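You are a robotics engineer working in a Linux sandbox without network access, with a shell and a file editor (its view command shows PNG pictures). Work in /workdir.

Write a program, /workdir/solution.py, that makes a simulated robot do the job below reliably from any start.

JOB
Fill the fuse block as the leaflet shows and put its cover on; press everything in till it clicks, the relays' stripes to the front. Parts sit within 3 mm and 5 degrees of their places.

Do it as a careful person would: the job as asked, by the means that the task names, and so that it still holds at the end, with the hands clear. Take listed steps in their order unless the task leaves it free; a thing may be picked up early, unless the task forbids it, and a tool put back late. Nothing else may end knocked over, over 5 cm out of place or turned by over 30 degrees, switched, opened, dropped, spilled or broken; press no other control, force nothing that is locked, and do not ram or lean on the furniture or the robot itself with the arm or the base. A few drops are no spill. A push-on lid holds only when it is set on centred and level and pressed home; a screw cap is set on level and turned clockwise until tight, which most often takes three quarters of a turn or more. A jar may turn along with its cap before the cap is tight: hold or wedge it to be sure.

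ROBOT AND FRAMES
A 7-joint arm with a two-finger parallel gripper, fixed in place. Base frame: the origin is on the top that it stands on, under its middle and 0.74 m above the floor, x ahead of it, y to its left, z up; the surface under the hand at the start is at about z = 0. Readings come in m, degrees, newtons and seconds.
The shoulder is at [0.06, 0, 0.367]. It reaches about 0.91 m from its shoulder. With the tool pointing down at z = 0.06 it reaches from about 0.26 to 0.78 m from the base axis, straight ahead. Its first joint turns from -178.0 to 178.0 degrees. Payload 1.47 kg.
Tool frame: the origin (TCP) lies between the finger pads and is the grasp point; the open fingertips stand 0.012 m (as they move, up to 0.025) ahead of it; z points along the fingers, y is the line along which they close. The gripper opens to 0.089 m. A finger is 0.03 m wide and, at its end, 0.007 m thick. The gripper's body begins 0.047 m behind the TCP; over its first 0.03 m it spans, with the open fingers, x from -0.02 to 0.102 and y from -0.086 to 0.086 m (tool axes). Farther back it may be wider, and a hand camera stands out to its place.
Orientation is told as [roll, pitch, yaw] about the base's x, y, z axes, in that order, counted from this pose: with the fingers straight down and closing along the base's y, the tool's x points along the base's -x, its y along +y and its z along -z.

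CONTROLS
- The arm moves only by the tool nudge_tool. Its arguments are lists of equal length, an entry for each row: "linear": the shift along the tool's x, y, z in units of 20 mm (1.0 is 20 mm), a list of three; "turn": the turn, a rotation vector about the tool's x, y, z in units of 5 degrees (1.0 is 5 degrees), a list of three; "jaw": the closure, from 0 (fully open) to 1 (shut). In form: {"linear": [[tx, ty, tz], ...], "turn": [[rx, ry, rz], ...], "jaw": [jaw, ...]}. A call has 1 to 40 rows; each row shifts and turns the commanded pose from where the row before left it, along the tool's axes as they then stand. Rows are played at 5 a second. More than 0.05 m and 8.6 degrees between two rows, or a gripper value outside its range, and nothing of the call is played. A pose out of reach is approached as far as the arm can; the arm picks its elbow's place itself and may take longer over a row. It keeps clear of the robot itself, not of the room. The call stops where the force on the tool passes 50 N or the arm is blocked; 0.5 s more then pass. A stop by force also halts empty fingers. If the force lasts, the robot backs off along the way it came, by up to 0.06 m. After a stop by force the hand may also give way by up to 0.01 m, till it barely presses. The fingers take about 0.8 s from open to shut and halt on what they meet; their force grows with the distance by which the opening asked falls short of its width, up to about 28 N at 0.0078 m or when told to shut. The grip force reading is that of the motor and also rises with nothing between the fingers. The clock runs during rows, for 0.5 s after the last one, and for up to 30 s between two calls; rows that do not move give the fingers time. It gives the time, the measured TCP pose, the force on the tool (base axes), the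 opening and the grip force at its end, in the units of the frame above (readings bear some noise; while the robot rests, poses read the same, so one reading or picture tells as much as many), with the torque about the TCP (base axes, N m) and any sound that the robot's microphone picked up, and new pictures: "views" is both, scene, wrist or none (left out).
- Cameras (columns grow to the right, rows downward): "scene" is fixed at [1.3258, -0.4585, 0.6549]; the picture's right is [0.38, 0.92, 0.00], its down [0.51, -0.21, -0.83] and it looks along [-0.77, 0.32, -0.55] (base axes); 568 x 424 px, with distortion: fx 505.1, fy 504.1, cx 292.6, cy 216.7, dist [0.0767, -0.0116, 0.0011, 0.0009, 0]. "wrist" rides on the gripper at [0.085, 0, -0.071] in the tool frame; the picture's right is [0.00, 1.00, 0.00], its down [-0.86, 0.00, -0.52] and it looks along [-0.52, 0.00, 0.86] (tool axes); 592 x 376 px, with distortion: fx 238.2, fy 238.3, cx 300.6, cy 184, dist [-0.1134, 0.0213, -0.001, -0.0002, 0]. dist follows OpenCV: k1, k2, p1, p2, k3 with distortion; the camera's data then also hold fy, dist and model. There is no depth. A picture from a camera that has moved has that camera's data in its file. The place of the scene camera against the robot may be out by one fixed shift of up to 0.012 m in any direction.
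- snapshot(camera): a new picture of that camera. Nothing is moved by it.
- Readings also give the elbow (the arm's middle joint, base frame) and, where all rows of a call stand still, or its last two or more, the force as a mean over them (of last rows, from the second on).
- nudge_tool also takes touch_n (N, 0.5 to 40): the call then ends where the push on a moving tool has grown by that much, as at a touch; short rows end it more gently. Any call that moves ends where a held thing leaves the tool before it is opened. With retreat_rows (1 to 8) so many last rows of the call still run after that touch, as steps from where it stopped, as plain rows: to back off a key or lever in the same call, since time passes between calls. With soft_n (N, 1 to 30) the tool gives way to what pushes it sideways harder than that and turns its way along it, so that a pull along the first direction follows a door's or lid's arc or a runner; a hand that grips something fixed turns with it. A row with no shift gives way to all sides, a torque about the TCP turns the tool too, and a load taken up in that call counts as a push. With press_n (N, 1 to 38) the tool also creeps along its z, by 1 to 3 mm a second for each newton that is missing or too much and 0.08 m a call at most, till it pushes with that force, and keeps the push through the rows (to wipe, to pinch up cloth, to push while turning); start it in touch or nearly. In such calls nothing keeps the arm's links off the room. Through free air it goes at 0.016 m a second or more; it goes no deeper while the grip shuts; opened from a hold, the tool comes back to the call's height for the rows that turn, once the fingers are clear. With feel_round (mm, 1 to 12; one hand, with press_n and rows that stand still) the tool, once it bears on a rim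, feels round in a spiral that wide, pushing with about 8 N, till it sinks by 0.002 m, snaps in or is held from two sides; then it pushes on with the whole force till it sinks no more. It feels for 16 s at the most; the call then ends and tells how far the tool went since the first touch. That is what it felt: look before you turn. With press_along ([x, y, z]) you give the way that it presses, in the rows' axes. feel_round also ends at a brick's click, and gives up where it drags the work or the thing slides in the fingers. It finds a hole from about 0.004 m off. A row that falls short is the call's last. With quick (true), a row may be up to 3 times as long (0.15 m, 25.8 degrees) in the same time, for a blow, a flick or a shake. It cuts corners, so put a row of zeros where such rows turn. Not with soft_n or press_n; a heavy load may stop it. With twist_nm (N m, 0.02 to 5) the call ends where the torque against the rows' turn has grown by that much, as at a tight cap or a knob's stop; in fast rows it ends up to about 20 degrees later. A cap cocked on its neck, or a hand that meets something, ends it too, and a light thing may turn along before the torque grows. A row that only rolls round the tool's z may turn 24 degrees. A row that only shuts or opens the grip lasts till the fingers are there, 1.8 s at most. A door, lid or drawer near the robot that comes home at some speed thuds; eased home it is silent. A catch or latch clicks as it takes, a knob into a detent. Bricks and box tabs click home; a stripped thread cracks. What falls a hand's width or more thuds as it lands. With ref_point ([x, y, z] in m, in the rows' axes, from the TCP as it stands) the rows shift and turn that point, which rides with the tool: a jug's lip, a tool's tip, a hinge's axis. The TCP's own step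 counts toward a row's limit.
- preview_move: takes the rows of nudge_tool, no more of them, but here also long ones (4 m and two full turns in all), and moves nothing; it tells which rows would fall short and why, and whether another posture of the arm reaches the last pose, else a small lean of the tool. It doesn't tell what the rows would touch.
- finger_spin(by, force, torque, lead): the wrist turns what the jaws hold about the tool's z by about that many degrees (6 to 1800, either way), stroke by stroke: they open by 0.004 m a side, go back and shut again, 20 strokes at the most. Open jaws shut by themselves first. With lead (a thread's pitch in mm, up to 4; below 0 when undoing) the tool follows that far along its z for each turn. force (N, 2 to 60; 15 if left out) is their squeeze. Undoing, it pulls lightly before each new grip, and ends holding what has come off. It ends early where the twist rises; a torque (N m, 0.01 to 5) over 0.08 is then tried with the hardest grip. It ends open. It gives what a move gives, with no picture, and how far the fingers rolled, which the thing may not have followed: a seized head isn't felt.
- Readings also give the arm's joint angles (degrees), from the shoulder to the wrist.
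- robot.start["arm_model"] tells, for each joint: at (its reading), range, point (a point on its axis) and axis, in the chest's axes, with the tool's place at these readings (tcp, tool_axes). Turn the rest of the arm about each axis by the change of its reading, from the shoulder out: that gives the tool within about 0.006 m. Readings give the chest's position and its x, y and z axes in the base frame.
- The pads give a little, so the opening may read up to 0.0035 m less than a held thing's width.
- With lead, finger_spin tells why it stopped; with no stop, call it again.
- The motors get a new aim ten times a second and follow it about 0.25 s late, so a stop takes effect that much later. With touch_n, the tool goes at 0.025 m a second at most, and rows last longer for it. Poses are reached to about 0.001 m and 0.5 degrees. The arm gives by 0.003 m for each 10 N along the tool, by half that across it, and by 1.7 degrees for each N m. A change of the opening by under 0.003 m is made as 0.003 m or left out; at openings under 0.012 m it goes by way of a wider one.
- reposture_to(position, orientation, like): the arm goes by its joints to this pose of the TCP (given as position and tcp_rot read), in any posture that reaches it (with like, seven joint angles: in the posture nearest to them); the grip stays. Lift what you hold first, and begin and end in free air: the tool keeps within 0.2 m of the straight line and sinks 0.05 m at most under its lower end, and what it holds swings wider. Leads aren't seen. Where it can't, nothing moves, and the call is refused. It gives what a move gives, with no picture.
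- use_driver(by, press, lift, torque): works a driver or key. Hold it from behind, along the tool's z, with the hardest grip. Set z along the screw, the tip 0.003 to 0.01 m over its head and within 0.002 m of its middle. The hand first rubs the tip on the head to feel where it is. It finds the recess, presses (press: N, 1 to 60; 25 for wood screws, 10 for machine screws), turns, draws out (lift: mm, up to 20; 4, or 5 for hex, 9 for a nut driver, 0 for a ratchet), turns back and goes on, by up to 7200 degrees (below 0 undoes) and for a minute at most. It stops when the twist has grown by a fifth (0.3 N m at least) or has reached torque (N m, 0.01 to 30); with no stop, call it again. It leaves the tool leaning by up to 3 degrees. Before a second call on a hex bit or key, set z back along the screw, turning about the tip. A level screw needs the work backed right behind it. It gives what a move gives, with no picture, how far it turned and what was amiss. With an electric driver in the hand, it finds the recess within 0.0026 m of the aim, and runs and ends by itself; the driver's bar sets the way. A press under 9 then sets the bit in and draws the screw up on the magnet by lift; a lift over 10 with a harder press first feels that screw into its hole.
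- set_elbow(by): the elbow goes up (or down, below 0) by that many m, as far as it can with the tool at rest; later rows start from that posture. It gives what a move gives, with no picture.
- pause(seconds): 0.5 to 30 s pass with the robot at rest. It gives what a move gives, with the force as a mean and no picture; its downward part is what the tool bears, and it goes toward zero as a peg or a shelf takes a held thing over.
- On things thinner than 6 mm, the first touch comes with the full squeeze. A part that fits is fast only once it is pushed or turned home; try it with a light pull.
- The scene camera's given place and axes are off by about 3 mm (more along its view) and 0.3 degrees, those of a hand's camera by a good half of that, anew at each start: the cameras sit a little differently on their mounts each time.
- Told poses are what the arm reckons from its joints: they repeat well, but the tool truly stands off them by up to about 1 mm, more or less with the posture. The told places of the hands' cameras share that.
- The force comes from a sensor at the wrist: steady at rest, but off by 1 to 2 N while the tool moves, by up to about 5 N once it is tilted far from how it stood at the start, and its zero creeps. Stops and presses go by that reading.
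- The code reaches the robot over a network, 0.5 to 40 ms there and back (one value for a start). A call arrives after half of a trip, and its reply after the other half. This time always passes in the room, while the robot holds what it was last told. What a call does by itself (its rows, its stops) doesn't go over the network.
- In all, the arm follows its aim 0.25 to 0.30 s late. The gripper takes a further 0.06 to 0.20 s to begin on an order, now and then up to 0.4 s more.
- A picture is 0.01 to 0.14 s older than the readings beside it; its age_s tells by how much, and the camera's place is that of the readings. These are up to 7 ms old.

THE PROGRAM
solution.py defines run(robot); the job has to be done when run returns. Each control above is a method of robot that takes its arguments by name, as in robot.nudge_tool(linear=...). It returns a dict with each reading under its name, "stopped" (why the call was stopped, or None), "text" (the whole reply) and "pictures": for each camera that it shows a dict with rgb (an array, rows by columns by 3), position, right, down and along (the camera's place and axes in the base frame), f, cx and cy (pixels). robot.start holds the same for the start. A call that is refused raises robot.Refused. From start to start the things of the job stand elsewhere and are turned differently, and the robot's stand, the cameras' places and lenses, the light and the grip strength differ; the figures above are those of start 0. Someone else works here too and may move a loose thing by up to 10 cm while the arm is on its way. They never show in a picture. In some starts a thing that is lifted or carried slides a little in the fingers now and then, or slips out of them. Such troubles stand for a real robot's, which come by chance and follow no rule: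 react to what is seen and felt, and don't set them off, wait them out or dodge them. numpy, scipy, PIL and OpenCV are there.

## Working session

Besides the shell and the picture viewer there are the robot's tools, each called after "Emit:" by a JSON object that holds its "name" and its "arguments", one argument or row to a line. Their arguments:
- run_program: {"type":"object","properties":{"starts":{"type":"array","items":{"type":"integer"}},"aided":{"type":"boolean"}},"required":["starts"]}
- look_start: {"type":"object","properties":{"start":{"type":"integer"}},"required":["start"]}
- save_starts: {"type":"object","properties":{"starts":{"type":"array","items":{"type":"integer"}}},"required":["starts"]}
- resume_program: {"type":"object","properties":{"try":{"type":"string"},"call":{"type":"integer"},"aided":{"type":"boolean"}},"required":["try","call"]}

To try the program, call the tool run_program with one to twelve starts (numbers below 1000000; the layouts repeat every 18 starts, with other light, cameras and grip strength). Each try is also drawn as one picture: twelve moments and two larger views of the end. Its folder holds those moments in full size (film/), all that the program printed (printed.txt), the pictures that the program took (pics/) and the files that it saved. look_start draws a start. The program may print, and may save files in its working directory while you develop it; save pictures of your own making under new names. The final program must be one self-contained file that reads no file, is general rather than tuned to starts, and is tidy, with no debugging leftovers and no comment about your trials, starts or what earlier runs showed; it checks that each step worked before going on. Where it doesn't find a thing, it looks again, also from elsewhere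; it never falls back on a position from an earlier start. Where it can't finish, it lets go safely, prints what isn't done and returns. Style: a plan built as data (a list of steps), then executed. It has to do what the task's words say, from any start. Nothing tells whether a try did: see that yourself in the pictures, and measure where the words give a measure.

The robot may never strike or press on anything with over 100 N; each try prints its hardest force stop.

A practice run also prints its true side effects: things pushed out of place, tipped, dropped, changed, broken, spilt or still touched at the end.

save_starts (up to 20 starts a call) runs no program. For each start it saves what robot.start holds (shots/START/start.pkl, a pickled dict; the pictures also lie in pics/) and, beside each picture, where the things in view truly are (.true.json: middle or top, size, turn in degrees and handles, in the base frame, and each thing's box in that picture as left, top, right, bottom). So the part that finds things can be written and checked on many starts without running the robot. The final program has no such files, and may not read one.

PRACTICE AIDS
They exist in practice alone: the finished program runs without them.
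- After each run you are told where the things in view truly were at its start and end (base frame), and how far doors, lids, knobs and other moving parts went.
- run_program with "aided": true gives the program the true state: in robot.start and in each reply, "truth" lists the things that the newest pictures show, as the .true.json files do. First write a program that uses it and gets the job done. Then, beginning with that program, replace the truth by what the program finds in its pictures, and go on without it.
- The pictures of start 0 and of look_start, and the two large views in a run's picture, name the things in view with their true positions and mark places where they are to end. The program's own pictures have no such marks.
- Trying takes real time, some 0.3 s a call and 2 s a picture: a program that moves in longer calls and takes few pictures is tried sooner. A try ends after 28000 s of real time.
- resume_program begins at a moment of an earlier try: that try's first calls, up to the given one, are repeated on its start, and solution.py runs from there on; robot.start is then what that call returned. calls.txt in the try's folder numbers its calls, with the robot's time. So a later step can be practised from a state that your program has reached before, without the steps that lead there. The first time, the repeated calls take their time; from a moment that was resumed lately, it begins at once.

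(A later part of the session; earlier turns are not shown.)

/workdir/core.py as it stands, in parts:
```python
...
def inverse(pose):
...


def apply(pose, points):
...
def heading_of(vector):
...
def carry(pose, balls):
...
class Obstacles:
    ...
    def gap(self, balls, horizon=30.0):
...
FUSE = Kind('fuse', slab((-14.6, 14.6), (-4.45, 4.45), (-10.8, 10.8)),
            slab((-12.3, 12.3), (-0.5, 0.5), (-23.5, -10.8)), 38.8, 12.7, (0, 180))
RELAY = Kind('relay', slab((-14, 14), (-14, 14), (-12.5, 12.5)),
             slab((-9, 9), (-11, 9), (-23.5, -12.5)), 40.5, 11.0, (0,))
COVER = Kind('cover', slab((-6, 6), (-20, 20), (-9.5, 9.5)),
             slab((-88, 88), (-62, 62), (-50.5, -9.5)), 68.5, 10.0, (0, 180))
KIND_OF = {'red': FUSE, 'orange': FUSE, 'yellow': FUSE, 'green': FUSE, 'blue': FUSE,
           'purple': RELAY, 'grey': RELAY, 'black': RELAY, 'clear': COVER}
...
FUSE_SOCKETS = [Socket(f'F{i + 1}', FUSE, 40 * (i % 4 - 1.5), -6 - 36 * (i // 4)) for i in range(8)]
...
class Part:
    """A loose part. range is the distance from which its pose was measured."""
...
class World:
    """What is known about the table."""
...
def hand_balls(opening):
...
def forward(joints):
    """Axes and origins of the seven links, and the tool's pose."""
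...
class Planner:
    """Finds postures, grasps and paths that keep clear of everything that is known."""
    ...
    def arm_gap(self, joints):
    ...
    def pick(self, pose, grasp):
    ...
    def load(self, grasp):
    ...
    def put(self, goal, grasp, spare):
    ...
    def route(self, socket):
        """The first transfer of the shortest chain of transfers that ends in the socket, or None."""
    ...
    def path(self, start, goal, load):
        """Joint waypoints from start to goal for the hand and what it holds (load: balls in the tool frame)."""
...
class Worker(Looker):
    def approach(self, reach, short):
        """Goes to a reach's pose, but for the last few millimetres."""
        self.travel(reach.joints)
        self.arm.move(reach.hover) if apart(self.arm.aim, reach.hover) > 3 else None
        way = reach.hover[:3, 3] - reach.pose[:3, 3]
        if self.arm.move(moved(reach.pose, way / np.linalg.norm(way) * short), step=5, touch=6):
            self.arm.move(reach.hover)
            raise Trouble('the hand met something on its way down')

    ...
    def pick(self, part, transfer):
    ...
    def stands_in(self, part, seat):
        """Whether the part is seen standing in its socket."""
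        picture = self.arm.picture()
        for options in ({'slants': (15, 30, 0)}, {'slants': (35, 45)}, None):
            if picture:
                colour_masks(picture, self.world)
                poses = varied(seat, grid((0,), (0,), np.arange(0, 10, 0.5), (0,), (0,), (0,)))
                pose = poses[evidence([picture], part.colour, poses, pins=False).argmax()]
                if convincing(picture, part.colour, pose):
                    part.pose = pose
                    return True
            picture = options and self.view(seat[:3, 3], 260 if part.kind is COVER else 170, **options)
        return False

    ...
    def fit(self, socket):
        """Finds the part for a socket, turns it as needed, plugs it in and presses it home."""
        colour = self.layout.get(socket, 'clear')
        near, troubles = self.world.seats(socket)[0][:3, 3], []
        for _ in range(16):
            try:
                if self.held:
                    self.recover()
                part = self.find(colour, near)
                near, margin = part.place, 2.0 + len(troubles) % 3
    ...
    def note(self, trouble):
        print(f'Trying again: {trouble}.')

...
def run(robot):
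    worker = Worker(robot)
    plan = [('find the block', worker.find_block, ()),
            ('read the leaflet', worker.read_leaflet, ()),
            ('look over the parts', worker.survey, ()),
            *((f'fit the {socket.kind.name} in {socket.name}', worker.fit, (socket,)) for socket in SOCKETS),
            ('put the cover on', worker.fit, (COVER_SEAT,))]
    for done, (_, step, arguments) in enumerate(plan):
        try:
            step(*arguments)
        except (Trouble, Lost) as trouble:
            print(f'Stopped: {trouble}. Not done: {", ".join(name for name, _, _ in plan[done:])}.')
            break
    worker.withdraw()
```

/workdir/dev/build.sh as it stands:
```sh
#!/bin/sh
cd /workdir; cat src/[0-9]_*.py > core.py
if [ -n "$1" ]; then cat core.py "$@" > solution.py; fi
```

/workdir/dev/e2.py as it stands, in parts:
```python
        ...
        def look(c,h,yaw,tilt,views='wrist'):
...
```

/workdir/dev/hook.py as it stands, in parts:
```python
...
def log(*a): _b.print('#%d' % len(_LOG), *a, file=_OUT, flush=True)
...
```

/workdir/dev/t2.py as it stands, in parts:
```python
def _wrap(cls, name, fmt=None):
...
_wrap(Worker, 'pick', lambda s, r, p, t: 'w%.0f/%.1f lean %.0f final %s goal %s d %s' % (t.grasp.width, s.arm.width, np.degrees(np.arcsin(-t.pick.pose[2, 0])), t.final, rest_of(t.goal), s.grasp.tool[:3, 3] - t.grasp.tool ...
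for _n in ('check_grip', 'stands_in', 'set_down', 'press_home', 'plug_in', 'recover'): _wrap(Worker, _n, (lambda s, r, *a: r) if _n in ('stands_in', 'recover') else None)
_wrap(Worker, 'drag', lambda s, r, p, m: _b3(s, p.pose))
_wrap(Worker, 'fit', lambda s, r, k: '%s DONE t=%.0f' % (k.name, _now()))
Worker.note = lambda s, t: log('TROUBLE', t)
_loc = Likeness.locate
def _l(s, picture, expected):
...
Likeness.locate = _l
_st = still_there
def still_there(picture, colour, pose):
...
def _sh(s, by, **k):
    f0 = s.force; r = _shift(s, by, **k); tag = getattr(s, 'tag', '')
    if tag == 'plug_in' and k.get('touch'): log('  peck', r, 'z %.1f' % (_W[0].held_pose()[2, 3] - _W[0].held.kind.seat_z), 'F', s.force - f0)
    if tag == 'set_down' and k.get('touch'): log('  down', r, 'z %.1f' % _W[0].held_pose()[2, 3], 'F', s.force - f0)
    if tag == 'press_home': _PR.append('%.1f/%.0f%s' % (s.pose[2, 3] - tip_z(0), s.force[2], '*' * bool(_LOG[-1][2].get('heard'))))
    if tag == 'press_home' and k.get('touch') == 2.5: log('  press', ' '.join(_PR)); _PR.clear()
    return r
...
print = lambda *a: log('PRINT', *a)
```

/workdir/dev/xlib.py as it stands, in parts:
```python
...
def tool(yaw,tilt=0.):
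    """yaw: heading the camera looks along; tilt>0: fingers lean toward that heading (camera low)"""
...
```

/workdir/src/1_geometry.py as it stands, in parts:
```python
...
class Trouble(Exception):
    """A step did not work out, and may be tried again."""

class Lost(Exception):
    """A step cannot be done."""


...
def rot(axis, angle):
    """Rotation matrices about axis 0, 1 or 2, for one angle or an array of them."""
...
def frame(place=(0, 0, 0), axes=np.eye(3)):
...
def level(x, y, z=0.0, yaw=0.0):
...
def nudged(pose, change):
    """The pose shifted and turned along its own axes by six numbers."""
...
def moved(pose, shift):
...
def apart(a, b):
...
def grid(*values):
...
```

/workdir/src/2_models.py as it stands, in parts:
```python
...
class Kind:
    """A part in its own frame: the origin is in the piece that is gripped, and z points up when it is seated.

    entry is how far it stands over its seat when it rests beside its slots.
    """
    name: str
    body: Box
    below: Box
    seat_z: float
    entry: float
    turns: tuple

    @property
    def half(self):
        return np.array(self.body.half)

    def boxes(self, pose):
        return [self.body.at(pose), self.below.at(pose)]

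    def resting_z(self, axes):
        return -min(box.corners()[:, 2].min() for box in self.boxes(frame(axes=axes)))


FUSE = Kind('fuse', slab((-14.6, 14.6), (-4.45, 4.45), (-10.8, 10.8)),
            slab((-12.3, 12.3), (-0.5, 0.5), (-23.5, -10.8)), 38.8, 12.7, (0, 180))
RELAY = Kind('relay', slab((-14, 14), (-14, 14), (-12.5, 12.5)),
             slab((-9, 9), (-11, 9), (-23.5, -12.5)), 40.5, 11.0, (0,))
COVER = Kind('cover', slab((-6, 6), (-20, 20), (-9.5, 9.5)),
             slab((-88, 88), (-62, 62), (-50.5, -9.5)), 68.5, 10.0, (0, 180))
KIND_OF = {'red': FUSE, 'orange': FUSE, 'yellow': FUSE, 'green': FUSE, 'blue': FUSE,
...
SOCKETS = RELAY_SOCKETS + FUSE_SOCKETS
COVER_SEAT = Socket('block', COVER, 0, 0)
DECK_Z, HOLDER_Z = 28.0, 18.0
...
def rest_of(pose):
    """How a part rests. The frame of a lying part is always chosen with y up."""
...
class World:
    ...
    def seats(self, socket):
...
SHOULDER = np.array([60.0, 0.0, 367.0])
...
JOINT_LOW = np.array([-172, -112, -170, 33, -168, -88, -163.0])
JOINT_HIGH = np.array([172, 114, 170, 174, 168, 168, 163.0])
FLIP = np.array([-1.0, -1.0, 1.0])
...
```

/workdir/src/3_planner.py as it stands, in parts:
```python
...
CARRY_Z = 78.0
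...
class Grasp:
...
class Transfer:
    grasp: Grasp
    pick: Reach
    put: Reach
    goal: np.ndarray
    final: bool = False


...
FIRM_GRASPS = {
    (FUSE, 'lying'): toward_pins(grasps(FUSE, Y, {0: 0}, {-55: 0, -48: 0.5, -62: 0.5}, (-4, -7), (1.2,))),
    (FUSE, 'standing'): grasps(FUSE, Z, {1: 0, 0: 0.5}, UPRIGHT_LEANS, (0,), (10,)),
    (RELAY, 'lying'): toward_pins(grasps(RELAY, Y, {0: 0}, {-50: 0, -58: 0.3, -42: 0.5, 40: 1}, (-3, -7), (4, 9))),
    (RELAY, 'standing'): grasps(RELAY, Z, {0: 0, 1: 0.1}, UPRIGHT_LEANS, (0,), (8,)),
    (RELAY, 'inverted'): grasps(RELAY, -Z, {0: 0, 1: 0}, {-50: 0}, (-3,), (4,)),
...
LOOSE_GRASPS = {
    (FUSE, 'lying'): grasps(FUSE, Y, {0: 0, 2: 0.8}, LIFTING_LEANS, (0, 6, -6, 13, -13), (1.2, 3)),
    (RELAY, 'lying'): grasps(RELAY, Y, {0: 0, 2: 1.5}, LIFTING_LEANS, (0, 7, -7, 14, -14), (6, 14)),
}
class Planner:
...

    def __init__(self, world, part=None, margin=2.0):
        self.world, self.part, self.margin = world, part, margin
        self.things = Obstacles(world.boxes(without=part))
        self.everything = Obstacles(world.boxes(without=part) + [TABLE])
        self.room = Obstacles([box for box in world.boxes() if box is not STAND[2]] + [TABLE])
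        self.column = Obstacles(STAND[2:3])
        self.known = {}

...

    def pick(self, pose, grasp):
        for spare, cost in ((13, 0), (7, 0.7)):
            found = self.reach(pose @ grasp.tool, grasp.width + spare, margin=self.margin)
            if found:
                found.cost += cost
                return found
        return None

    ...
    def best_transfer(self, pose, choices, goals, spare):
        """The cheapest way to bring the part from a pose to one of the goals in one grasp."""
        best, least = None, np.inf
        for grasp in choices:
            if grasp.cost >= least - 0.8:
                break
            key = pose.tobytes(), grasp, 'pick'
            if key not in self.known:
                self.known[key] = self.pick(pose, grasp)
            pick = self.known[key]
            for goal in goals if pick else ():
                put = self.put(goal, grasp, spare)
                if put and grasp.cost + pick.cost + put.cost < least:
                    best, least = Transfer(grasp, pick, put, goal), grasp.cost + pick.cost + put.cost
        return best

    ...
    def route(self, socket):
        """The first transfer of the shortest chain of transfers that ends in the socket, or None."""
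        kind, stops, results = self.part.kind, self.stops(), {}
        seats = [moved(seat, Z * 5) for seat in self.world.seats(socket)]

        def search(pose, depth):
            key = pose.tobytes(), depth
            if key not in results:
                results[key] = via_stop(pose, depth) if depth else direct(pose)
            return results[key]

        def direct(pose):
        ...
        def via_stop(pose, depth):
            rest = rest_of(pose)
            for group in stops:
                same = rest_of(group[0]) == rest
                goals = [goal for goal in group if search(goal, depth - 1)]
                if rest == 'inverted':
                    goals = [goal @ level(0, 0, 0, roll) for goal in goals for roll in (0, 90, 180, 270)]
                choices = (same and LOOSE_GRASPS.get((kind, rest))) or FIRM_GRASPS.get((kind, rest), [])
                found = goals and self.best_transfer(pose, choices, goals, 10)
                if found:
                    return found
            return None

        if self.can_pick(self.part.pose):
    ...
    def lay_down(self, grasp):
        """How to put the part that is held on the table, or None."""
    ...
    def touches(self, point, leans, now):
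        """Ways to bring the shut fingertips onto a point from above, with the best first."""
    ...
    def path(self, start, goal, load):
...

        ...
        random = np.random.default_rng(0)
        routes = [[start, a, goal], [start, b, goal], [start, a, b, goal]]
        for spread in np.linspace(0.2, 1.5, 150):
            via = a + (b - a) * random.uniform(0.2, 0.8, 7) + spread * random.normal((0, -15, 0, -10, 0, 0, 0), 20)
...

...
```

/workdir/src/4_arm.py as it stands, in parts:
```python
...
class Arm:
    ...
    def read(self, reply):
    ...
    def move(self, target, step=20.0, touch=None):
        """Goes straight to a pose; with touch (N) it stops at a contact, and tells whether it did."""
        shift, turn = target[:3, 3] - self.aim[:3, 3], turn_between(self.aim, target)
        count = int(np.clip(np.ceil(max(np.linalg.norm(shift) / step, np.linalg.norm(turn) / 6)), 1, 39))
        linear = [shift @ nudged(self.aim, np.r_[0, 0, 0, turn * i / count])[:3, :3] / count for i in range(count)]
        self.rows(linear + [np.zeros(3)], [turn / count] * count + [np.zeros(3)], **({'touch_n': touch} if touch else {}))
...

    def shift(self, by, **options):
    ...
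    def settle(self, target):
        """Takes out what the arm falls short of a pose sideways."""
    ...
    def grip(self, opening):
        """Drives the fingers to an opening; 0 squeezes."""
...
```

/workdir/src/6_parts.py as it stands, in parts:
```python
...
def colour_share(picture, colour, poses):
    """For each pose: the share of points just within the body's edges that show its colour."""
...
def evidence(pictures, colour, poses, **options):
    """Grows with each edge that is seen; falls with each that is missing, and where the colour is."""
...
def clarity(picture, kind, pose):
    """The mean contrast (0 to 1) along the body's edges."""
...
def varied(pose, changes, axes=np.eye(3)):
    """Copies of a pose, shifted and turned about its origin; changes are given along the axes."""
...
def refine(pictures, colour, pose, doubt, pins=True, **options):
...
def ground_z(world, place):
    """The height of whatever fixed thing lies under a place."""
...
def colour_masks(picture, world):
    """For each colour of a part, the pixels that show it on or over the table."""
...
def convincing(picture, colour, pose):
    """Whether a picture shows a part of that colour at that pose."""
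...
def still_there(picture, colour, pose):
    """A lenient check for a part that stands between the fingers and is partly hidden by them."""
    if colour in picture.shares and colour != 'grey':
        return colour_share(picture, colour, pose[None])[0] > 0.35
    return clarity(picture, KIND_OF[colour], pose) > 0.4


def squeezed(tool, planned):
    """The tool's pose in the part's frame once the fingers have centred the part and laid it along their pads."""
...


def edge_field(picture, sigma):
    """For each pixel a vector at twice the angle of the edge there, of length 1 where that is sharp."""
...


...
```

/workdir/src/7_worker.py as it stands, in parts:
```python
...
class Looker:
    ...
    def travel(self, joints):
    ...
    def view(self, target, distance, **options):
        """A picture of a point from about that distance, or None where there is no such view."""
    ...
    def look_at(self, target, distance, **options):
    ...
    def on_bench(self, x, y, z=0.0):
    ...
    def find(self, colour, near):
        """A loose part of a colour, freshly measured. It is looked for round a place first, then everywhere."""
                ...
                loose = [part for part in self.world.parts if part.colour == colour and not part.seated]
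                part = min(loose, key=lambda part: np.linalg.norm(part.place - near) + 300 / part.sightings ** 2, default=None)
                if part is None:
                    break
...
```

View /workdir/v/a.png

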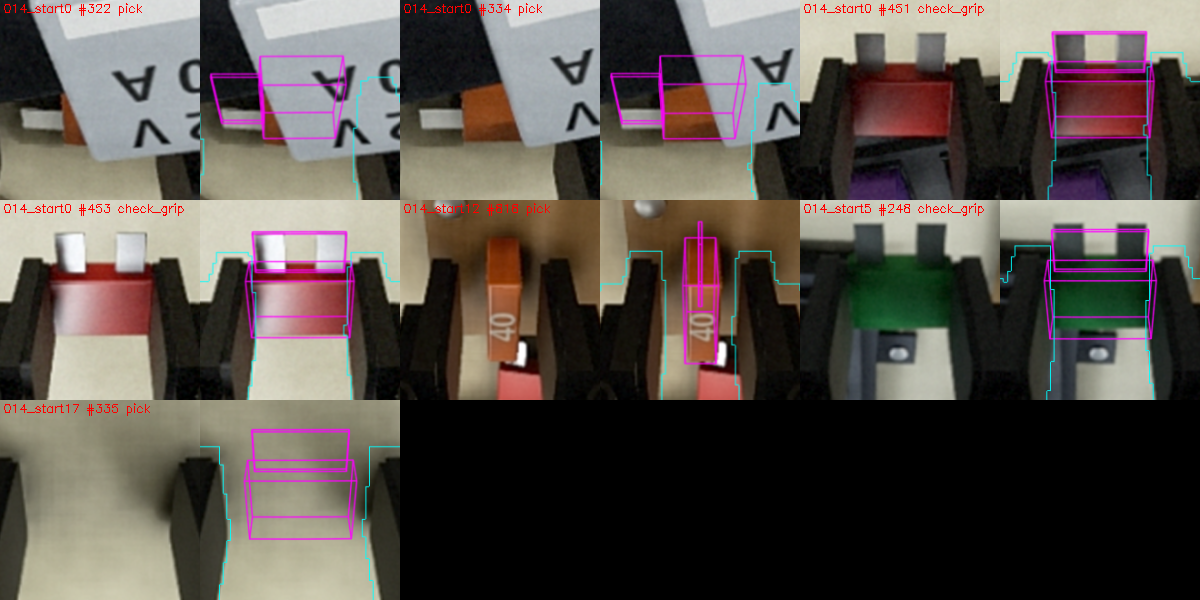

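```bash
cd /workdir && grep -h "SLID" runs/014_start*/out.txt | cut -c1-100 | head -20; echo; grep -c inhand runs/014_start*/out.txt; grep "^#45[0-4]" runs/014_start0/out.txt; grep "^#24[3-9]" runs/014_start5/out.txt | cut -c1-120; python3 dev/calls.py 014_start5 243 249 40; python3 dev/calls.py 014_start0 449 453 40; grep "^#28[0-9]" runs/014_start5/out.txt | cut -c1-120;python3 dev/calls.py 014_start5 287 291 10
```

```text
#183   inhand 48 61 [ 0.  -1.3 -1.2] [-3.3 -0.  -0. ] SLID
#453   inhand 43 53 [ 0.6 -8.8  9.7] [-11.8  -0.    0. ] SLID
#518   inhand 32 44 [-0.1  5.9 -5.7] [27.4  0.   0. ] SLID
#248   inhand 23 43 [ 0.2 -4.3  0.4] [1.1 0.  0. ] SLID
#287   inhand 8 64 [-0.2 -6.  -5.3] [ 3.6 -0.   0. ] SLID
#556   inhand 27 65 [-0.2 -0.2 -2.4] [-0.4  0.   0. ] SLID
#636   inhand 11 59 [-0.2 -5.1 -5.3] [-0.9 -0.   0. ] SLID
#704   inhand 41 60 [ 0.4 -0.8  1.8] [-2.3  0.   0. ] SLID

runs/014_start0/out.txt:35
runs/014_start12/out.txt:43
runs/014_start13/out.txt:27
runs/014_start17/out.txt:30
runs/014_start5/out.txt:41
runs/014_start7/out.txt:22
#451   inhand 54 55 [ 0.2  0.6 -0.3] [-0.5 -0.   0. ] 
#451 pick w29/29.2 lean -0 final False goal lying d [0.  1.1 0.1]
#453   inhand 43 53 [ 0.6 -8.8  9.7] [-11.8  -0.    0. ] SLID
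#453 TROUBLE the part has slid too far in the fingers
#245   there True clar 0.68 share 0.78
#248   inhand 23 43 [ 0.2 -4.3  0.4] [1.1 0.  0. ] SLID
#248 pick w29/29.1 lean -0 final False goal lying d [-0.2  4.8 -1.1]
#249 swing off 63.0 the held thing left the tool; the commanded pose is now the measured one [-48.9  22.8  -1.3 129.    
#249 TROUBLE the arm was stopped: the held thing left the tool; the commanded pose is now the measured one
243 repos  t344 [ 98.6 106.  101.5] hd-87.2 ln-0.0 rl0.0 F [-0.1 -0.7  0.2] w42.0  
244 nudge 6 t348 [ 99.2 106.2  26.7] hd-87.3 ln-0.1 rl0.1 F [ 0.2 -0.6  0.6] w42.0  
245 snapshot
246 nudge  t350 [ 99.1 106.2  26.8] hd-87.3 ln-0.1 rl0.1 F [ 0.1 -0.6  0.8] w29.1  
247 nudge  t352 [ 98.9 106.4 101.9] hd-87.3 ln-0.1 rl0.1 F [-0.2 -0.8  0. ] w29.1  
248 snapshot
249 repos  t355 [ -14.5 -156.   102.7] hd143.2 ln0.2 rl0.5 F [-0.6 -4.8  0.5] w0.0 the held thing left the tool; the comman 
449 nudge  t650 [ 39.1 137.7  28.1] hd-104.0 ln0.2 rl0.0 F [ 0.  -0.4 -0.9] w29.2  
450 nudge  t652 [ 38.6 137.5 104. ] hd-104.0 ln0.2 rl0.0 F [-0.2 -0.2 -1.4] w29.2  
451 snapshot
452 repos  t657 [ -59.7 -179.9  105.2] hd0.2 ln0.2 rl0.0 F [ 0.2 -0.1 -0.8] w29.2  
453 snapshot
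#282   inhand 71 71 [-0.3  2.   0.3] [ 0.7 -0.   0. ] 
#282 pick w29/29.1 lean -55 final True goal standing d [0.  0.3 0.4]
#287   inhand 8 64 [-0.2 -6.  -5.3] [ 3.6 -0.   0. ] SLID
287 snapshot
288 nudge  t420 [-60.2 -37.4 120.9] hd89.8 ln38.6 rl0.1 F [-0.3 -0.6  0.4] w29.1  
289 nudge 6 t422 [-60.3 -36.8  76.4] hd89.9 ln38.6 rl0.2 F [-0.2 -0.7  0.2] w29.1  
290 nudge  t423 [-60.3 -36.8  74.2] hd89.8 ln38.6 rl0.1 F [-0.5 -0.7  0.2] w29.1  
291 nudge 9 t425 [-59.4 -36.5  70. ] hd90.1 ln39.2 rl0.1 F [-0.4 -0.4  0.8] w29.1 stopped in 
```

```bash
cd /workdir && cat > dev/h3.py <<'E'
# true in-hand offsets (tool axes) of held parts against the expected pose
from off import *
for run in sys.argv[1:]:
    D=pickle.load(open('runs/'+run+'/log.pkl','rb'));out=[]
    for e in D['pics']:
        if e['tag']!='check_grip' or 'expected' not in e: continue
        kind=KIND_OF[e['colour']];mid=apply(e['expected'],(0,0,{FUSE:-6.35,RELAY:-5.5,COVER:-20.5}[kind]))
        T=[t for t in e['truth'] or [] if kind.name in t['name']]
        if not T: out.append('#%d none'%e['n']);continue
        t=min(T,key=lambda t:np.linalg.norm(np.array(t['centre'])*1e3-mid));d=np.array(t['centre'])*1e3-mid
        if np.linalg.norm(d)>2.3: out.append('#%d tool %s base %s part %s size %s'%(e['n'],d@e['tool'][:3,:3],d,d@e['expected'][:3,:3],np.array(t['size'])*1e3))
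    print(run,*out,sep='\n  ')
print(t)
E
python3 dev/h3.py 014_start0 014_start5 014_start7 014_start12 014_start13 014_start17; grep -l "#183   inhand\|#518   inhand\|#556   inhand 27\|#704   inhand" runs/014*/out.txt;  grep SLID runs/014*/out.txt | cut -d/ -f2,3 | cut -c1-30
```

```text
014_start0
  #456 tool [ 9.7 -0.9 -9.5] base [ 7.  -3.  11.3] part [-0.9 11.3 -7.6] size [29.  9. 34.]
014_start5
  #248 tool [0.9 0.1 3.5] base [ 0.1  0.9 -3.5] part [ 0.1 -3.5 -0.9] size [29.  9. 34.]
  #287 tool [ 2.6 -0.1  2.6] base [ 0.1 -0.6 -3.6] part [-0.1  0.6 -3.6] size [29.  9. 34.]
  #355 tool [0.6 0.5 2.7] base [ 1.   0.9 -2.4] part [ 0.5 -2.3 -1.4] size [29.  9. 34.]
  #358 tool [ 0.5 -0.5  2.3] base [-1.2 -0.5 -2. ] part [-0.5 -2.  -1.2] size [29.  9. 34.]
  #462 tool [-1.6 -0.5  2.4] base [ 0.5  2.7 -1.1] part [-0.5 -2.7 -1.1] size [29.  9. 34.]
  #469 tool [-2.4  0.3  1.8] base [ 0.3 -0.1 -3.1] part [ 0.3 -3.1 -0.1] size [29.  9. 34.]
  #556 tool [-0.6 -0.1  3.2] base [ 1.1  2.  -2.4] part [-0.1 -2.4 -2.3] size [29.  9. 34.]
  #636 tool [1.5 0.3 3.8] base [-0.2  0.9 -4. ] part [ 0.3 -0.9 -4. ] size [29.  9. 34.]
  #704 tool [-1.5  1.1 -3. ] base [-0.8 -3.4  0.4] part [1.1 0.4 3.4] size [29.  9. 34.]
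014_start7
014_start12
  #489 tool [ 2.3 -0.2 -0.1] base [0.  2.3 0.1] part [-0.2  0.1 -2.3] size [29.  9. 34.]
014_start13
  #520 tool [-0.8  0.6 11.4] base [ -2.8   3.7 -10.5] part [ 0.6 -7.2  8.9] size [29.  9. 34.]
014_start17
  #37 tool [ 2.6  1.  -1.3] base [ 2.9 -1.   0.6] part [1.  2.9 0.6] size [28. 28. 36.]
  #674 tool [-1.7 -1.4  1. ] base [ 1.7 -1.4 -1. ] part [ 1.4 -1.  -1.7] size [29.  9. 34.]
{'name': 'blade fuse', 'centre': [-0.02, 0.471, 0.081], 'size': [0.029, 0.009, 0.034], 'yaw': 92.0, 'tilt': 86, 'foot_top_z': [0.074, 0.088]}
runs/014_start0/out.txt
runs/014_start12/out.txt
runs/014_start13/out.txt
runs/014_start5/out.txt
014_start0/out.txt:#183   inha
014_start0/out.txt:#453   inha
014_start13/out.txt:#518   inh
014_start5/out.txt:#248   inha
014_start5/out.txt:#287   inha
014_start5/out.txt:#556   inha
014_start5/out.txt:#636   inha
014_start5/out.txt:#704   inha
```

```bash
cd /workdir && grep "^#6[89][0-9]" runs/014_start17/out.txt | cut -c1-140 | head -8; python3 dev/calls.py 014_start17 678 688 10; cat dev/off.py | head -50; grep -c REFUSED runs/014*/out.txt; grep -h REFUSED runs/014*/out.txt | cut -d' ' -f3- | sort | uniq -c
```

```text
#682 inspect True blue lying [-221.  -278.3    4.4] err [-0.1  1.5  0.5]
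#683 TROUBLE the arm found no way
#684 recover None
#687 inspect True blue lying [-221.3 -278.3    4.4] err [-0.1  1.7  0.5]
#688 TROUBLE the arm found no way
#689 recover None
#692 inspect True blue lying [-221.1 -278.3    4.4] err [-0.1  1.5  0.5]
#693 TROUBLE the arm found no way
678 nudge  t980 [-220.1 -266.9   30.8] hd90.5 ln-0.1 rl-0.0 F [-0.2 -0.7 -0.6] w39.6  
679 nudge  t982 [-219.6 -267.   106.2] hd90.5 ln-0.1 rl-0.0 F [ 0.1 -0.5 -0.6] w39.6  
680 repos  t984 [-218.9 -231.    98.8] hd90.5 ln-23.1 rl0.2 F [-0.3 -0.4  0.7] w39.6  
681 nudge  t985 [-218.8 -231.1   98.7] hd90.5 ln-23.1 rl0.2 F [-0.4 -0.3  0.7] w88.8  
682 snapshot
683 nudge  t987 [-218.8 -231.1   98.6] hd90.5 ln-23.1 rl0.2 F [-0.3 -0.4  0.7] w41.6  
684 nudge  t989 [-218.7 -231.1  105.4] hd90.5 ln-23.1 rl0.2 F [-0.4  0.1  0.2] w41.6  
685 repos  t990 [-220.7 -229.5   99.1] hd90.5 ln-23.1 rl0.2 F [-0.3  0.3  0.4] w41.6  
686 nudge  t991 [-219.9 -229.4   98.9] hd90.4 ln-23.1 rl0.2 F [ 0.2 -0.1  0.4] w88.8  
687 snapshot
688 nudge  t993 [-219.9 -229.4   98.8] hd90.4 ln-23.1 rl0.2 F [ 0.2 -0.2  0.2] w42.4  
# offline worlds from the truth
import sys,pickle,json,time
sys.path.insert(0,'dev');sys.path.insert(0,'.')
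import vis
from core import *
np.set_printoptions(precision=1,suppress=True,linewidth=170)
def world_of(i,flip=0):
    c,y=vis.benchpose(i);w=World(level(c[0]*1e3,c[1]*1e3,0,np.degrees(y)))
    w.leaflet=w.bench@level(30,195);w.holder=w.bench@level(-210,30)
    cols=iter('red orange yellow green blue orange yellow green'.split());rc=iter(['grey','purple','black'])
    for t in vis.truth(i):
        p=np.array(t['centre'])*1e3
        if 'leaflet' in t['name']: w.leaflet=level(p[0],p[1],0,t['yaw'])@level(0,-100)
        elif 'cover' in t['name']: w.parts.append(Part('clear',level(p[0],p[1],50.5,t['yaw'])))
        elif 'relay' in t['name']:
            if t['tilt']==0: w.parts.append(Part(next(rc),level(p[0],p[1],30.5,t['yaw'])))
            else: w.parts.append(Part(next(rc),frame((p[0],p[1],14),rot(2,t['yaw']+90+flip)@LYING)@frame((0,0,5.5))))
        elif 'fuse' in t['name']:
            lean=np.degrees(np.arcsin((t['foot_top_z'][1]*1e3-9)/30))
            R=rot(2,t['yaw']+flip)@LYING
            w.parts.append(Part(next(cols),frame((p[0],p[1],max(4.45,p[2])),R)@frame((0,0,6.35))))
    return w
import glob,re
def load_run(d,only=None):
    D=pickle.load(open(d+'/log.pkl','rb'));out=[]
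    for e in D['pics']:
        if only and not only(e): continue
        sh=dict(e['shot']);sh['rgb']=cv2.imdecode(e['png'],1)[...,::-1]
        p=Picture(sh,e['tool']@D['mount'],e['tool'],e['opening']);p.tag=e['tag'];p.n=e['n'];p.truth=e['truth'];p.expected=e.get('expected');p.colour=e.get('colour');out.append(p)
    D['pictures']=out;D['start']=int(re.search(r'start(\d+)',d).group(1));D['world']=World(D['bench'],D['holder'],D['leaflet'],D.get('white'));D['dir']=d
    return D
def u8(p): return np.clip(getattr(p,'rgb',p),0,255).astype(np.uint8)
def label(im,t,xy=(3,12)):
    im=np.ascontiguousarray(im);cv2.putText(im,t,xy,0,0.4,(255,0,0),1);return im
DATA=sorted(glob.glob('runs/01[12]_*'),key=lambda d:int(d.split('start')[1]))
def all_truth(D):
    th={}
    for p in D['pictures']:
        for t in p.truth or []: th[(t['name'],tuple(t['centre']))]=t
    return list(th.values())
def full_world(D):
    w=D['world'];t=[t for t in all_truth(D) if 'leaflet' in t['name']][0]
    w.leaflet=level(t['centre'][0]*1e3,t['centre'][1]*1e3,0,t['yaw'])@level(0,-100)
    v=np.vstack([p.sample(apply(w.leaflet@SHEET_PLANE,grid(range(-200,201,10),(10,14),(0,)))) for p in D['pictures']]);v=v[np.isfinite(v).all(1)]
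    m=np.median(v,0);w.white=m/m.mean();D['paper']=m
    return w
def draw(im,p,boxes,col,sc=1):
    for b in boxes:
        c=b.corners()
        for i in range(8):
runs/014_start0/out.txt:2
runs/014_start12/out.txt:3
runs/014_start13/out.txt:4
runs/014_start17/out.txt:3
runs/014_start5/out.txt:14
runs/014_start7/out.txt:6
     32 reposture_to it found no way there; nothing moved
```

```bash
cd /workdir && cat > dev/p3.py <<'E'
from off import *
D=pickle.load(open('runs/014_start17/log.pkl','rb'))
w=World(D['bench'],D['holder'],D['leaflet'],D['white'])
w.parts=[Part(c,p,seated=s) for c,p,s in pickle.load(open('runs/014_start17/parts.pkl','rb'))]
B=inverse(w.bench);print(w.bench[:3,3],heading_of(w.bench[:,0]))
for p in w.parts: print(p.colour,apply(B,p.place),p.seated)
part=[p for p in w.parts if p.colour=='blue'][0];print(part.place)
now=np.array(D['log'][682][2]['joint angles'])
t=Planner(w,part,2).route(FUSE_SOCKETS[1]);print(now,t.pick.joints,t.put.joints,t.pick.hover[:3,3],t.pick.cost)
P=Planner(w);load=hand_balls(42)
for j in (now,t.pick.joints):
    pose=forward(j)[1];b=carry(pose,load);print(P.arm_gap(j),P.everything.gap(b),(b[:,2]-b[:,3]).min())
t0=time.time();print(P.path(now,t.pick.joints,load),time.time()-t0)
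for j in np.linspace(now,t.pick.joints,12):
    pose=forward(j)[1];b=carry(pose,load);print(pose[:3,3],'%.0f %.0f %.0f'%(P.arm_gap(j),P.everything.gap(b),(b[:,2]-b[:,3]).min()))
E
python3 dev/p3.py
```

```text
[249.4 250.6   0. ] -90.37862224030833
blue [-221.1 -278.     4.4] False
red [-298.9   -4.7    4.4] False
orange [-347.5  -83.     4.4] False
orange [-376.9  -11.6    4.4] False
yellow [-136.6   66.5    4.4] False
yellow [-63.5 118.6   4.4] False
purple [-0.  36.  40.5] True
clear [385.5  91.9  50.5] False
grey [-54.   36.   40.5] True
black [54.  36.  40.5] True
green [-60.   -6.   38.8] True
green [-117.6 -221.5    4.4] False
[-27.2 473.6   4.5]
[  84.1   26.4    3.9  125.1   38.5   35.8 -125.5] [164.1  68.9 -51.2  95.2  -2.8  69.5 123. ] [ 71.4   7.2  -5.3 158.  -83.6  25.  -33. ] [-46.4 473.7 102.6] 1.0489353952881224
30.0 30.0 69.93973181987664
13.481183291419043 30.0 77.98945818086735
None 0.8900775909423828
[ 20.  471.   98.1] 30 30 70
[  4.9 459.3  75.2] 30 30 43
[ -5.2 446.5  54. ] 30 16 21
[-10.3 434.3  35.6] 21 2 2
[-11.1 424.1  21.2] -2 -11 -11
[ -8.6 417.5  12. ] -27 -17 -17
[ -4.5 415.7   8.8] -51 -26 -26
[ -1.2 419.4  12.5] -70 -25 -25
[ -1.1 428.5  23.6] -68 -14 -14
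[ -7.  442.   42.5] -45 3 3
[-21.4 458.1  68.9] -16 25 34
[-46.4 473.7 102.6] 13 30 78
```

```bash
cd /workdir && python3 - <<'E'
import re
def sub(path, old, new):
    s=open(path).read(); assert s.count(old)==1,(path,old[:50],s.count(old)); open(path,'w').write(s.replace(old,new))
m='src/2_models.py'
sub(m,"JOINT_HIGH = np.array([172, 114,","JOINT_HIGH = np.array([125, 114,")
sub(m,"""    entry is how far it stands over its seat when it rests beside its slots.
""","""    entry is how far it stands over its seat when it rests beside its slots; play is how far off it still goes in.
""")
sub(m,"    entry: float\n","    entry: float\n    play: tuple\n")
sub(m,"38.8, 12.7, (0, 180))","38.8, 12.7, (1.4, 1.0), (0, 180))")
sub(m,"40.5, 11.0, (0,))","40.5, 11.0, (1.0, 1.0), (0,))")
sub(m,"68.5, 10.0, (0, 180))","68.5, 10.0, (1.0, 1.0), (0, 180))")
p='src/3_planner.py'
sub(p,"    goal: np.ndarray\n    final: bool = False","    goal: np.ndarray\n    cost: float = 0.0\n    final: bool = False")
sub(p,"""    def __init__(self, world, part=None, margin=2.0):
        self.world, self.part, self.margin = world, part, margin
""","""    def __init__(self, world, part=None, margin=2.0, shunned=()):
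        self.world, self.part, self.margin, self.shunned = world, part, margin, shunned
""")
sub(p,"""    def pick(self, pose, grasp):
""","""    def pick(self, pose, grasp):
        if pose is self.part.pose and grasp in self.shunned:
            return None
""")
sub(p,"""        \"\"\"The cheapest way to bring the part from a pose to one of the goals in one grasp.\"\"\"
        best, least = None, np.inf
        for grasp in choices:
            if grasp.cost >= least - 0.8:
                break
""","""        \"\"\"The cheapest way to bring the part from a pose to one of the goals (pose, onward cost) in one grasp.\"\"\"
        best, least = None, np.inf
        for grasp in choices if goals else ():
            if grasp.cost + min(onward for _, onward in goals) >= least - 0.8:
                break
""")
sub(p,"""            for goal in goals if pick else ():
                put = self.put(goal, grasp, spare)
                if put and grasp.cost + pick.cost + put.cost < least:
                    best, least = Transfer(grasp, pick, put, goal), grasp.cost + pick.cost + put.cost
""","""            for goal, onward in goals if pick else ():
                put = self.put(goal, grasp, spare)
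                if put and grasp.cost + pick.cost + put.cost + onward < least:
                    least = grasp.cost + pick.cost + put.cost + onward
                    best = Transfer(grasp, pick, put, goal, least)
""")
sub(p,"seats = [moved(seat, Z * 5) for seat","seats = [(moved(seat, Z * 5), 0.0) for seat")
sub(p,"""            rest = rest_of(pose)
            for group in stops:
                same = rest_of(group[0]) == rest
                goals = [goal for goal in group if search(goal, depth - 1)]
                if rest == 'inverted':
                    goals = [goal @ level(0, 0, 0, roll) for goal in goals for roll in (0, 90, 180, 270)]
                choices = (same and LOOSE_GRASPS.get((kind, rest))) or FIRM_GRASPS.get((kind, rest), [])
                found = goals and self.best_transfer(pose, choices, goals, 10)
                if found:
                    return found
            return None
""","""            rest, best = rest_of(pose), None
            rolls = (0, 90, 180, 270) if rest == 'inverted' else (0,)
            for rank, group in enumerate(stops):
                if best and (best.cost < 4 or rank >= 3):
                    break
                goals = [(goal @ level(0, 0, 0, roll), search(goal, depth - 1).cost)
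                         for goal in group if search(goal, depth - 1) for roll in rolls]
                choices = rest_of(group[0]) == rest and LOOSE_GRASPS.get((kind, rest))
                found = self.best_transfer(pose, choices or FIRM_GRASPS.get((kind, rest), []), goals, 10)
                if found and (best is None or found.cost < best.cost):
                    best = found
            return best
""")
sub(p,"""        routes = [[start, a, goal], [start, b, goal], [start, a, b, goal]]
""","""        high = [np.array([joints[0], -10, 0, 105, 0, 60, joints[6]]) for joints in (a, b)]
        routes = [[start, a, goal], [start, b, goal], [start, a, b, goal], [start, a, (high[0] + high[1]) / 2, b, goal],
                  [start, a, *high, b, goal]]
""")
q='src/6_parts.py'
s=open(q).read(); s=s[:s.index('def edge_field')].rstrip()+'\n\n\n'; open(q,'w').write(s)
sub(q,"""    if colour in picture.shares and colour != 'grey':
        return colour_share(picture, colour, pose[None])[0] > 0.35
    return clarity(picture, KIND_OF[colour], pose) > 0.4
""","""    edges = clarity(picture, KIND_OF[colour], pose)
    if colour in picture.shares and colour != 'grey':
        return edges > 0.6 or colour_share(picture, colour, pose[None])[0] > 0.35
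    return edges > 0.4
""")
s=open(q).read(); a=s.index('def squeezed'); s=s[:a].rstrip()+'\n\n\n'; open(q,'w').write(s)
E
cat > src/8_handling.py <<'E'
# ---------------------------------------------------------------- handling

def likeliest_shift(kind, misses):
    """Where the slots are most likely to be met, as a shift in the part's frame, given where they were missed."""
    shifts = grid(np.arange(-4, 4.1, 0.4), np.arange(-7.2, 7.3, 0.4))
    belief = sum(share * np.exp(-0.5 * ((shifts / doubt) ** 2).sum(1)) / np.prod(doubt)
                 for share, doubt in ((4, (1.0, 1.1)), (1, (1.5, 3.5))))
    for miss in misses:
        belief[(np.abs(shifts - miss[:2]) < kind.play).all(1)] *= 0.1
    return np.r_[shifts[((np.abs(shifts[:, None] - shifts) < kind.play).all(2) @ belief).argmax()], 0]


def as_gripped(kind, planned, tool, width):
    """The grasp once the fingers have centred the part, or None where their opening does not fit it.

    tool is the tool's pose in the part's frame before they shut. They may have gone past its pins.
    """
    across = planned.tool[:3, 1]
    span = min((planned.width, 2 * kind.half @ np.abs(across)), key=lambda span: abs(span - width))
    if abs(span - width) > 3.5:
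        return None
    middle = planned.tool[:3, 3] + Z * (planned.width - span) / 2
    axes = Rotation.align_vectors([across], [tool[:3, 1]])[0].as_matrix() @ tool[:3, :3]
    return Grasp(frame(tool[:3, 3] + across * (across @ (middle - tool[:3, 3])), axes), span, planned.cost)


class Worker(Looker):
    """Picks, turns, plugs and presses the parts."""

    def __init__(self, robot):
        super().__init__(robot)
        self.near, self.doubted, self.shunned = None, None, []

    def approach(self, reach, short):
        """Goes to a reach's pose, but for the last few millimetres."""
        self.travel(reach.joints)
        if apart(self.arm.aim, reach.hover) > 3:
            self.arm.move(reach.hover)
        way = reach.hover[:3, 3] - reach.pose[:3, 3]
        if self.arm.move(moved(reach.pose, way / np.linalg.norm(way) * short), step=4, touch=6):
            self.arm.move(reach.hover)
            raise Trouble('the hand met something on its way down')

    def held_pose(self):
        return self.arm.pose @ inverse(self.grasp.tool)

    def holding(self):
        return self.arm.width > self.grasp.width - 4

    def check_grip(self):
        if not self.holding():
            raise Trouble(f'the {self.held.name} slipped out of the fingers')

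    def pick(self, part, transfer):
        """Takes a part. A last look may call that off, unless the part was found in this place after such a look."""
        reach, pose = transfer.pick, part.pose
        self.arm.grip(reach.opening)
        self.approach(reach, 0)
        picture = self.arm.picture()
        colour_masks(picture, self.world)
        if part.kind is not COVER and not part.leaning and rest_of(pose) == 'lying':
            pose = refine([picture], part.colour, pose, (0.8, 0.8, 0, 0, 0, 1.5), pins=part.kind is FUSE)[1]
        if apart(pose, part.pose) > 3 or not still_there(picture, part.colour, pose):
            pose = part.pose
            if self.doubted is None or apart(self.doubted, pose) > 4:
                self.doubted = pose
                self.arm.move(reach.hover)
                raise Moved(f'the {part.name} is no longer where it was')
        self.arm.grip(0)
        grasp = as_gripped(part.kind, transfer.grasp, inverse(pose) @ self.arm.pose, self.arm.width)
        if grasp is None:
            self.arm.grip(reach.opening)
            self.arm.move(reach.hover)
            raise Trouble(f'the {part.name} was not gripped')
        self.held, self.grasp = part, grasp
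        self.arm.move(reach.hover, step=12)
        self.check_grip()

    def bring_over(self, transfer, goal, height):
        """Carries the part to a goal and lowers it to a height over that."""
        self.travel(transfer.put.joints)
        self.check_grip()
        self.arm.move(moved(transfer.goal @ self.grasp.tool, transfer.put.hover[:3, 3] - transfer.put.pose[:3, 3]))
        if self.arm.move(moved(goal, Z * height) @ self.grasp.tool, step=4, touch=6):
            raise Trouble(f'the {self.held.name} met something on its way down')
        self.check_grip()

    def let_go(self, hover, spare):
        part = self.held
        part.pose, part.range, part.sightings, part.leaning = self.held_pose(), np.inf, 2, False
        self.arm.grip(self.grasp.width + spare)
        self.held, self.near = None, part.place
        self.arm.shift(Z * (hover[2, 3] - self.arm.aim[2, 3]), step=12)

    def set_down(self, transfer):
        part = self.held
        self.bring_over(transfer, transfer.goal, 15)
        self.arm.shift(-Z * 25, step=1.5, touch=2.5)
        self.let_go(transfer.put.hover, 10)
        part.pose = transfer.goal

    def sink(self, seat, force):
        """Lowers the part toward a seat till it bears that force: where it then is, in the seat's frame."""
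        self.arm.shift(-Z * (self.held_pose()[2, 3] - seat[2, 3] + 2), step=1.5, touch=force)
        self.check_grip()
        return (inverse(seat) @ self.held_pose())[:3, 3]

    def plug_in(self, transfer, seat):
        """Feels for the slots round the seat, pushes the part in till it stands by itself, and lets go."""
        part, misses = self.held, []
        above = part.kind.entry + 9
        self.bring_over(transfer, seat, above)
        for _ in range(24):
            start = moved(seat @ frame(likeliest_shift(part.kind, misses)), Z * above) @ self.grasp.tool
            self.arm.move(start)
            self.arm.settle(start)
            rim = np.median([miss[2] for miss in misses] or part.kind.entry)
            place = self.sink(seat, 5 if part.kind is COVER else 8)
            for force in (14, 20):
                if rim - 6 < place[2] < rim - 1:
                    place = self.sink(seat, force)
            if place[2] < rim - 4.3:
                self.let_go(transfer.put.hover, 5)
                return
            misses.append(place)
            above = max(part.kind.entry, *(miss[2] for miss in misses)) + 3
            self.arm.shift(Z * (above - place[2]))
        raise Trouble(f'the {part.name} did not find its slots')

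    def drag(self, part, plan):
        """Slides a part along the table with the shut fingertips."""
        reach, way = plan
        self.arm.grip(0)
        self.approach(reach, 9)
        if self.arm.shift(-Z * 14, step=1.5, touch=3):
            self.arm.shift(-Z * 0.7)
            self.arm.shift(way, step=2, touch=12)
            part.pose, part.range = moved(part.pose, (self.arm.pose[:3, 3] - reach.pose[:3, 3]) * (1, 1, 0)), np.inf
        self.arm.shift(reach.hover[:3, 3] - reach.pose[:3, 3], step=12)
        self.near = part.place

    def press_home(self, part, seat, clicks):
        """Presses on the part's top with the shut fingertips till a further click is heard, and feels its height."""
        top = apply(seat, Z * part.kind.half[2])
        reach = next(Planner(self.world, part).touches(top, (0, 15, 30), self.arm.joints), None)
        if reach is None:
            raise Trouble(f'the {part.name} cannot be pressed')
        self.arm.grip(0)
        self.approach(reach, 15)
        rest, outward = self.arm.force, rot(2, heading_of(top - SHOULDER)) @ X
        pressed = self.arm.shift(-Z * 18, step=2, touch=3)
        for _ in range(40):
            load, height = self.arm.force - rest, self.arm.pose[2, 3] - reach.pose[2, 3]
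            if not pressed or load[2] > 46.5 or height < -2 or self.arm.clicks > clicks and height < 1.2:
                break
            step = 2.0 if load[2] < 33 else 0.7
            self.arm.shift(-Z * step - outward * step / 3 + load * (1, 1, 0) / 6)
        self.arm.move(moved(reach.pose, Z * 4))
        touched = self.arm.shift(-Z * 7, step=1, touch=2.5)
        height = self.arm.pose[2, 3] - reach.pose[2, 3]
        self.arm.move(reach.hover, step=12)
        if not (touched and abs(height) < 1.5 and (self.arm.clicks > clicks or load[2] > 40)):
            raise Trouble(f'the {part.name} did not click home')

    def stands_in(self, part, seat):
        """Whether the part is seen standing in its socket."""
        picture = self.arm.picture()
        for options in ({'slants': (15, 30, 0)}, {'slants': (35, 45)}, None):
            if picture:
                colour_masks(picture, self.world)
                poses = varied(seat, grid((0,), (0,), np.arange(0, 10, 0.5), (0,), (0,), (0,)))
                pose = poses[evidence([picture], part.colour, poses, pins=False).argmax()]
                if convincing(picture, part.colour, pose):
                    part.pose = pose
                    return True
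            picture = options and self.view(seat[:3, 3], 260 if part.kind is COVER else 170, **options)
        return False

    def recover(self):
        """Gets the hand empty and into free air, and looks where a lost part has gone."""
        part = self.held
        low = carry(self.arm.pose, hand_balls(self.arm.width))[:, 2].min()
        self.arm.shift(Z * max(0.0, CARRY_Z + (40 if part else 0) - low), step=12)
        if part and self.holding():
            transfer = Planner(self.world, part).lay_down(self.grasp)
            if transfer is None:
                raise Trouble(f'there is no place to put the {part.name} down')
            self.set_down(transfer)
        elif part:
            self.world.parts.remove(part)
            self.held, self.near = None, self.arm.pose[:3, 3] * (1, 1, 0)
            for target in (self.near, self.on_bench(0, 0, DECK_Z)):
                self.look_at(target, 260)

    def advance(self, socket, margin):
        """Makes the next move with the part for a socket, and tells whether that has seated it."""
        part = self.find(self.layout.get(socket, 'clear'), self.near)
        self.near, clicks = part.place, self.arm.clicks
        planner = Planner(self.world, part, margin, self.shunned)
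        transfer = planner.route(socket)
        if transfer is None:
            plan, self.shunned = planner.drag(self.arm.joints), []
            if plan is None:
                raise Trouble(f'the {part.name} cannot be got at')
            self.drag(part, plan)
            return False
        self.shunned.append(transfer.grasp)
        try:
            self.pick(part, transfer)
        except Moved:
            self.shunned.pop()
            raise
        if transfer.final:
            seat = moved(transfer.goal, -Z * 5)
            self.plug_in(transfer, seat)
            if not self.stands_in(part, seat):
                raise Trouble(f'the {part.name} does not stand in its socket')
            self.press_home(part, seat, clicks)
            part.pose, part.seated = seat, True
        elif part.kind is FUSE and rest_of(transfer.goal) == 'standing':
            self.plug_in(transfer, transfer.goal)
        else:
            self.set_down(transfer)
        self.shunned.pop()
        return part.seated

    def fit(self, socket):
        """Finds the part for a socket, turns it as needed, plugs it in and presses it home."""
        self.near, self.shunned = self.world.seats(socket)[0][:3, 3], []
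        troubled, troubles = False, 0
        for _ in range(30):
            try:
                if troubled:
                    self.recover()
                troubled = False
                if self.advance(socket, 2.0 + troubles % 3):
                    return
            except Trouble as trouble:
                print(f'Trying again: {trouble}.')
                troubled, troubles = True, troubles + 1
        raise Lost('it took too many tries')

    def withdraw(self):
        """Ends with the hand empty and well over the table."""
        for _ in range(3):
            try:
                self.recover()
                if self.world.bench is not None:
                    self.view(self.on_bench(0, -120), 380)
                return
            except Trouble as trouble:
                print(f'Trying again: {trouble}.')


def run(robot):
    worker = Worker(robot)
    plan = [('find the block', worker.find_block, ()),
            ('read the leaflet', worker.read_leaflet, ()),
            ('look over the parts', worker.survey, ()),
            *((f'fit the {socket.kind.name} in {socket.name}', worker.fit, (socket,)) for socket in SOCKETS),
            ('put the cover on', worker.fit, (COVER_SEAT,))]
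    for done, (_, step, arguments) in enumerate(plan):
        try:
            step(*arguments)
        except (Trouble, Lost) as trouble:
            print(f'Stopped: {trouble}. Not done: {", ".join(name for name, _, _ in plan[done:])}.')
            break
    worker.withdraw()
E
python3 - <<'E'
def sub(path, old, new):
    s=open(path).read(); assert s.count(old)==1,(path,old[:50],s.count(old)); open(path,'w').write(s.replace(old,new))
sub('src/1_geometry.py','class Lost(Exception):','''class Moved(Trouble):
    """A part is not where it was seen."""


class Lost(Exception):''')
sub('src/2_models.py','''    @property
    def place(self):''','''    @property
    def name(self):
        return f'{self.colour} {self.kind.name}'

    @property
    def place(self):''')
sub('src/7_worker.py',"""                part = min(loose, key=lambda part: np.linalg.norm(part.place - near) + 300 / part.sightings ** 2, default=None)
""","""                part = min(loose, default=None, key=lambda part: (
                    ground_z(self.world, part.place) < DECK_Z, np.linalg.norm(part.place - near) + 300 / part.sightings ** 2))
""")
sub('src/4_arm.py',"""        count = int(np.clip(np.ceil(max(np.linalg.norm(shift) / step, np.linalg.norm(turn) / 6)), 1, 39))
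""","""        count = int(max(np.ceil(max(np.linalg.norm(shift) / step, np.linalg.norm(turn) / 6)), 1))
        if count > 39:
            halfway = moved(nudged(self.aim, np.r_[0, 0, 0, turn / 2]), shift / 2)
            return self.move(halfway, step, touch) or self.move(target, step, touch)
""")
s=open('dev/t2.py').read()
a=s.index('_loc = Likeness'); b=s.index('_st = still_there')
s=s[:a]+s[b:]
s=s.replace("Worker.note = lambda s, t: log('TROUBLE', t)\n","")
s=s.replace("    if tag == 'plug_in' and k.get('touch'): log('  peck', r, 'z %.1f' % (_W[0].held_pose()[2, 3] - _W[0].held.kind.seat_z), 'F', s.force - f0)\n","")
s=s.replace("_wrap(Worker, 'drag'","_wrap(Worker, 'sink', lambda s, r, seat, f: '%d %s' % (f, r))\n_wrap(Worker, 'drag'")
s=s.replace("('check_grip', 'stands_in',","('stands_in',")
s=s.replace("(lambda s, r, *a: r) if _n in ('stands_in', 'recover') else None","(lambda s, r, *a: r) if _n == 'stands_in' else None")
open('dev/t2.py','w').write(s)
E
cat > dev/sum.py <<'E'
# usage: sum.py run... : compact summary of out.txt
import sys,re,glob
for pat in sys.argv[1:]:
  for d in sorted(glob.glob('runs/'+pat+'*'),key=lambda d:(d[:8],int(d.split('start')[1]))):
    out=[];n=0
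    try: lines=open(d+'/out.txt').read().split('\n')
    except OSError: print(d,'no out');continue
    for l in lines:
        w=l.split()
        if len(w)<2: continue
        if not w[0].startswith('#'): out.append('\n'+l[:150]);continue
        if w[1]=='sink' and w[2] in('5','8'): n+=1
        elif w[1]=='pick': out.append('.')
        elif w[1]=='drag': out.append('D')
        elif w[1]=='fit': out.append('%s%s '%(w[2],'(%d)'%n if n>1 else ''));n=0
        elif w[1]=='PRINT': out.append('[%s %s]'%(w[0],re.sub('Trying again: |the ','',' '.join(w[2:]))[:48]))
        elif w[1]=='END': out.append('END '+w[2])
        elif w[1]=='Traceback': out.append('\nTraceback')
    print(d[5:],''.join(out))
E
dev/build.sh dev/hook.py dev/t2.py && python3 -c "import core" && sed -i 's/^t0=time.*/t0=time.time();print(P.path(now,t.pick.joints,load),time.time()-t0);sys.exit()/' dev/p3.py && time python3 dev/p3.py | tail -4
```

```text
[  84.1   26.4    3.9  125.1   38.5   35.8 -125.5] [100.8  50.8  26.8  95.4 -60.7  90.6 157. ] [ 34.8   1.2  38.2 160.4 -79.4  34.7 -33. ] [-46.2 473.7 104.1] 1.3186031113437968
30.0 30.0 69.93973181987664
18.765605845176594 30.0 77.98712054247764
[array([  79.3,    9.6,    6.9,  124.1,   28.5,   51.5, -113. ]), array([100.8,  50.8,  26.8,  95.4, -60.7,  90.6, 157. ])] 0.03670549392700195
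real	0m0.606s
user	0m0.738s
sys	0m0.065s
```

```bash
cd /workdir && python3 - <<'E'
def sub(path, old, new):
    s=open(path).read(); assert s.count(old)==1,(path,old[:50],s.count(old)); open(path,'w').write(s.replace(old,new))
sub('src/8_handling.py',"if rim - 6 < place[2] < rim - 1:","if rim - part.kind.entry + 6.7 < place[2] < rim - 1:")
E
dev/build.sh dev/hook.py dev/t2.py && python3 -c "import solution" && rm -f out.txt
```

```text
(no output)
```

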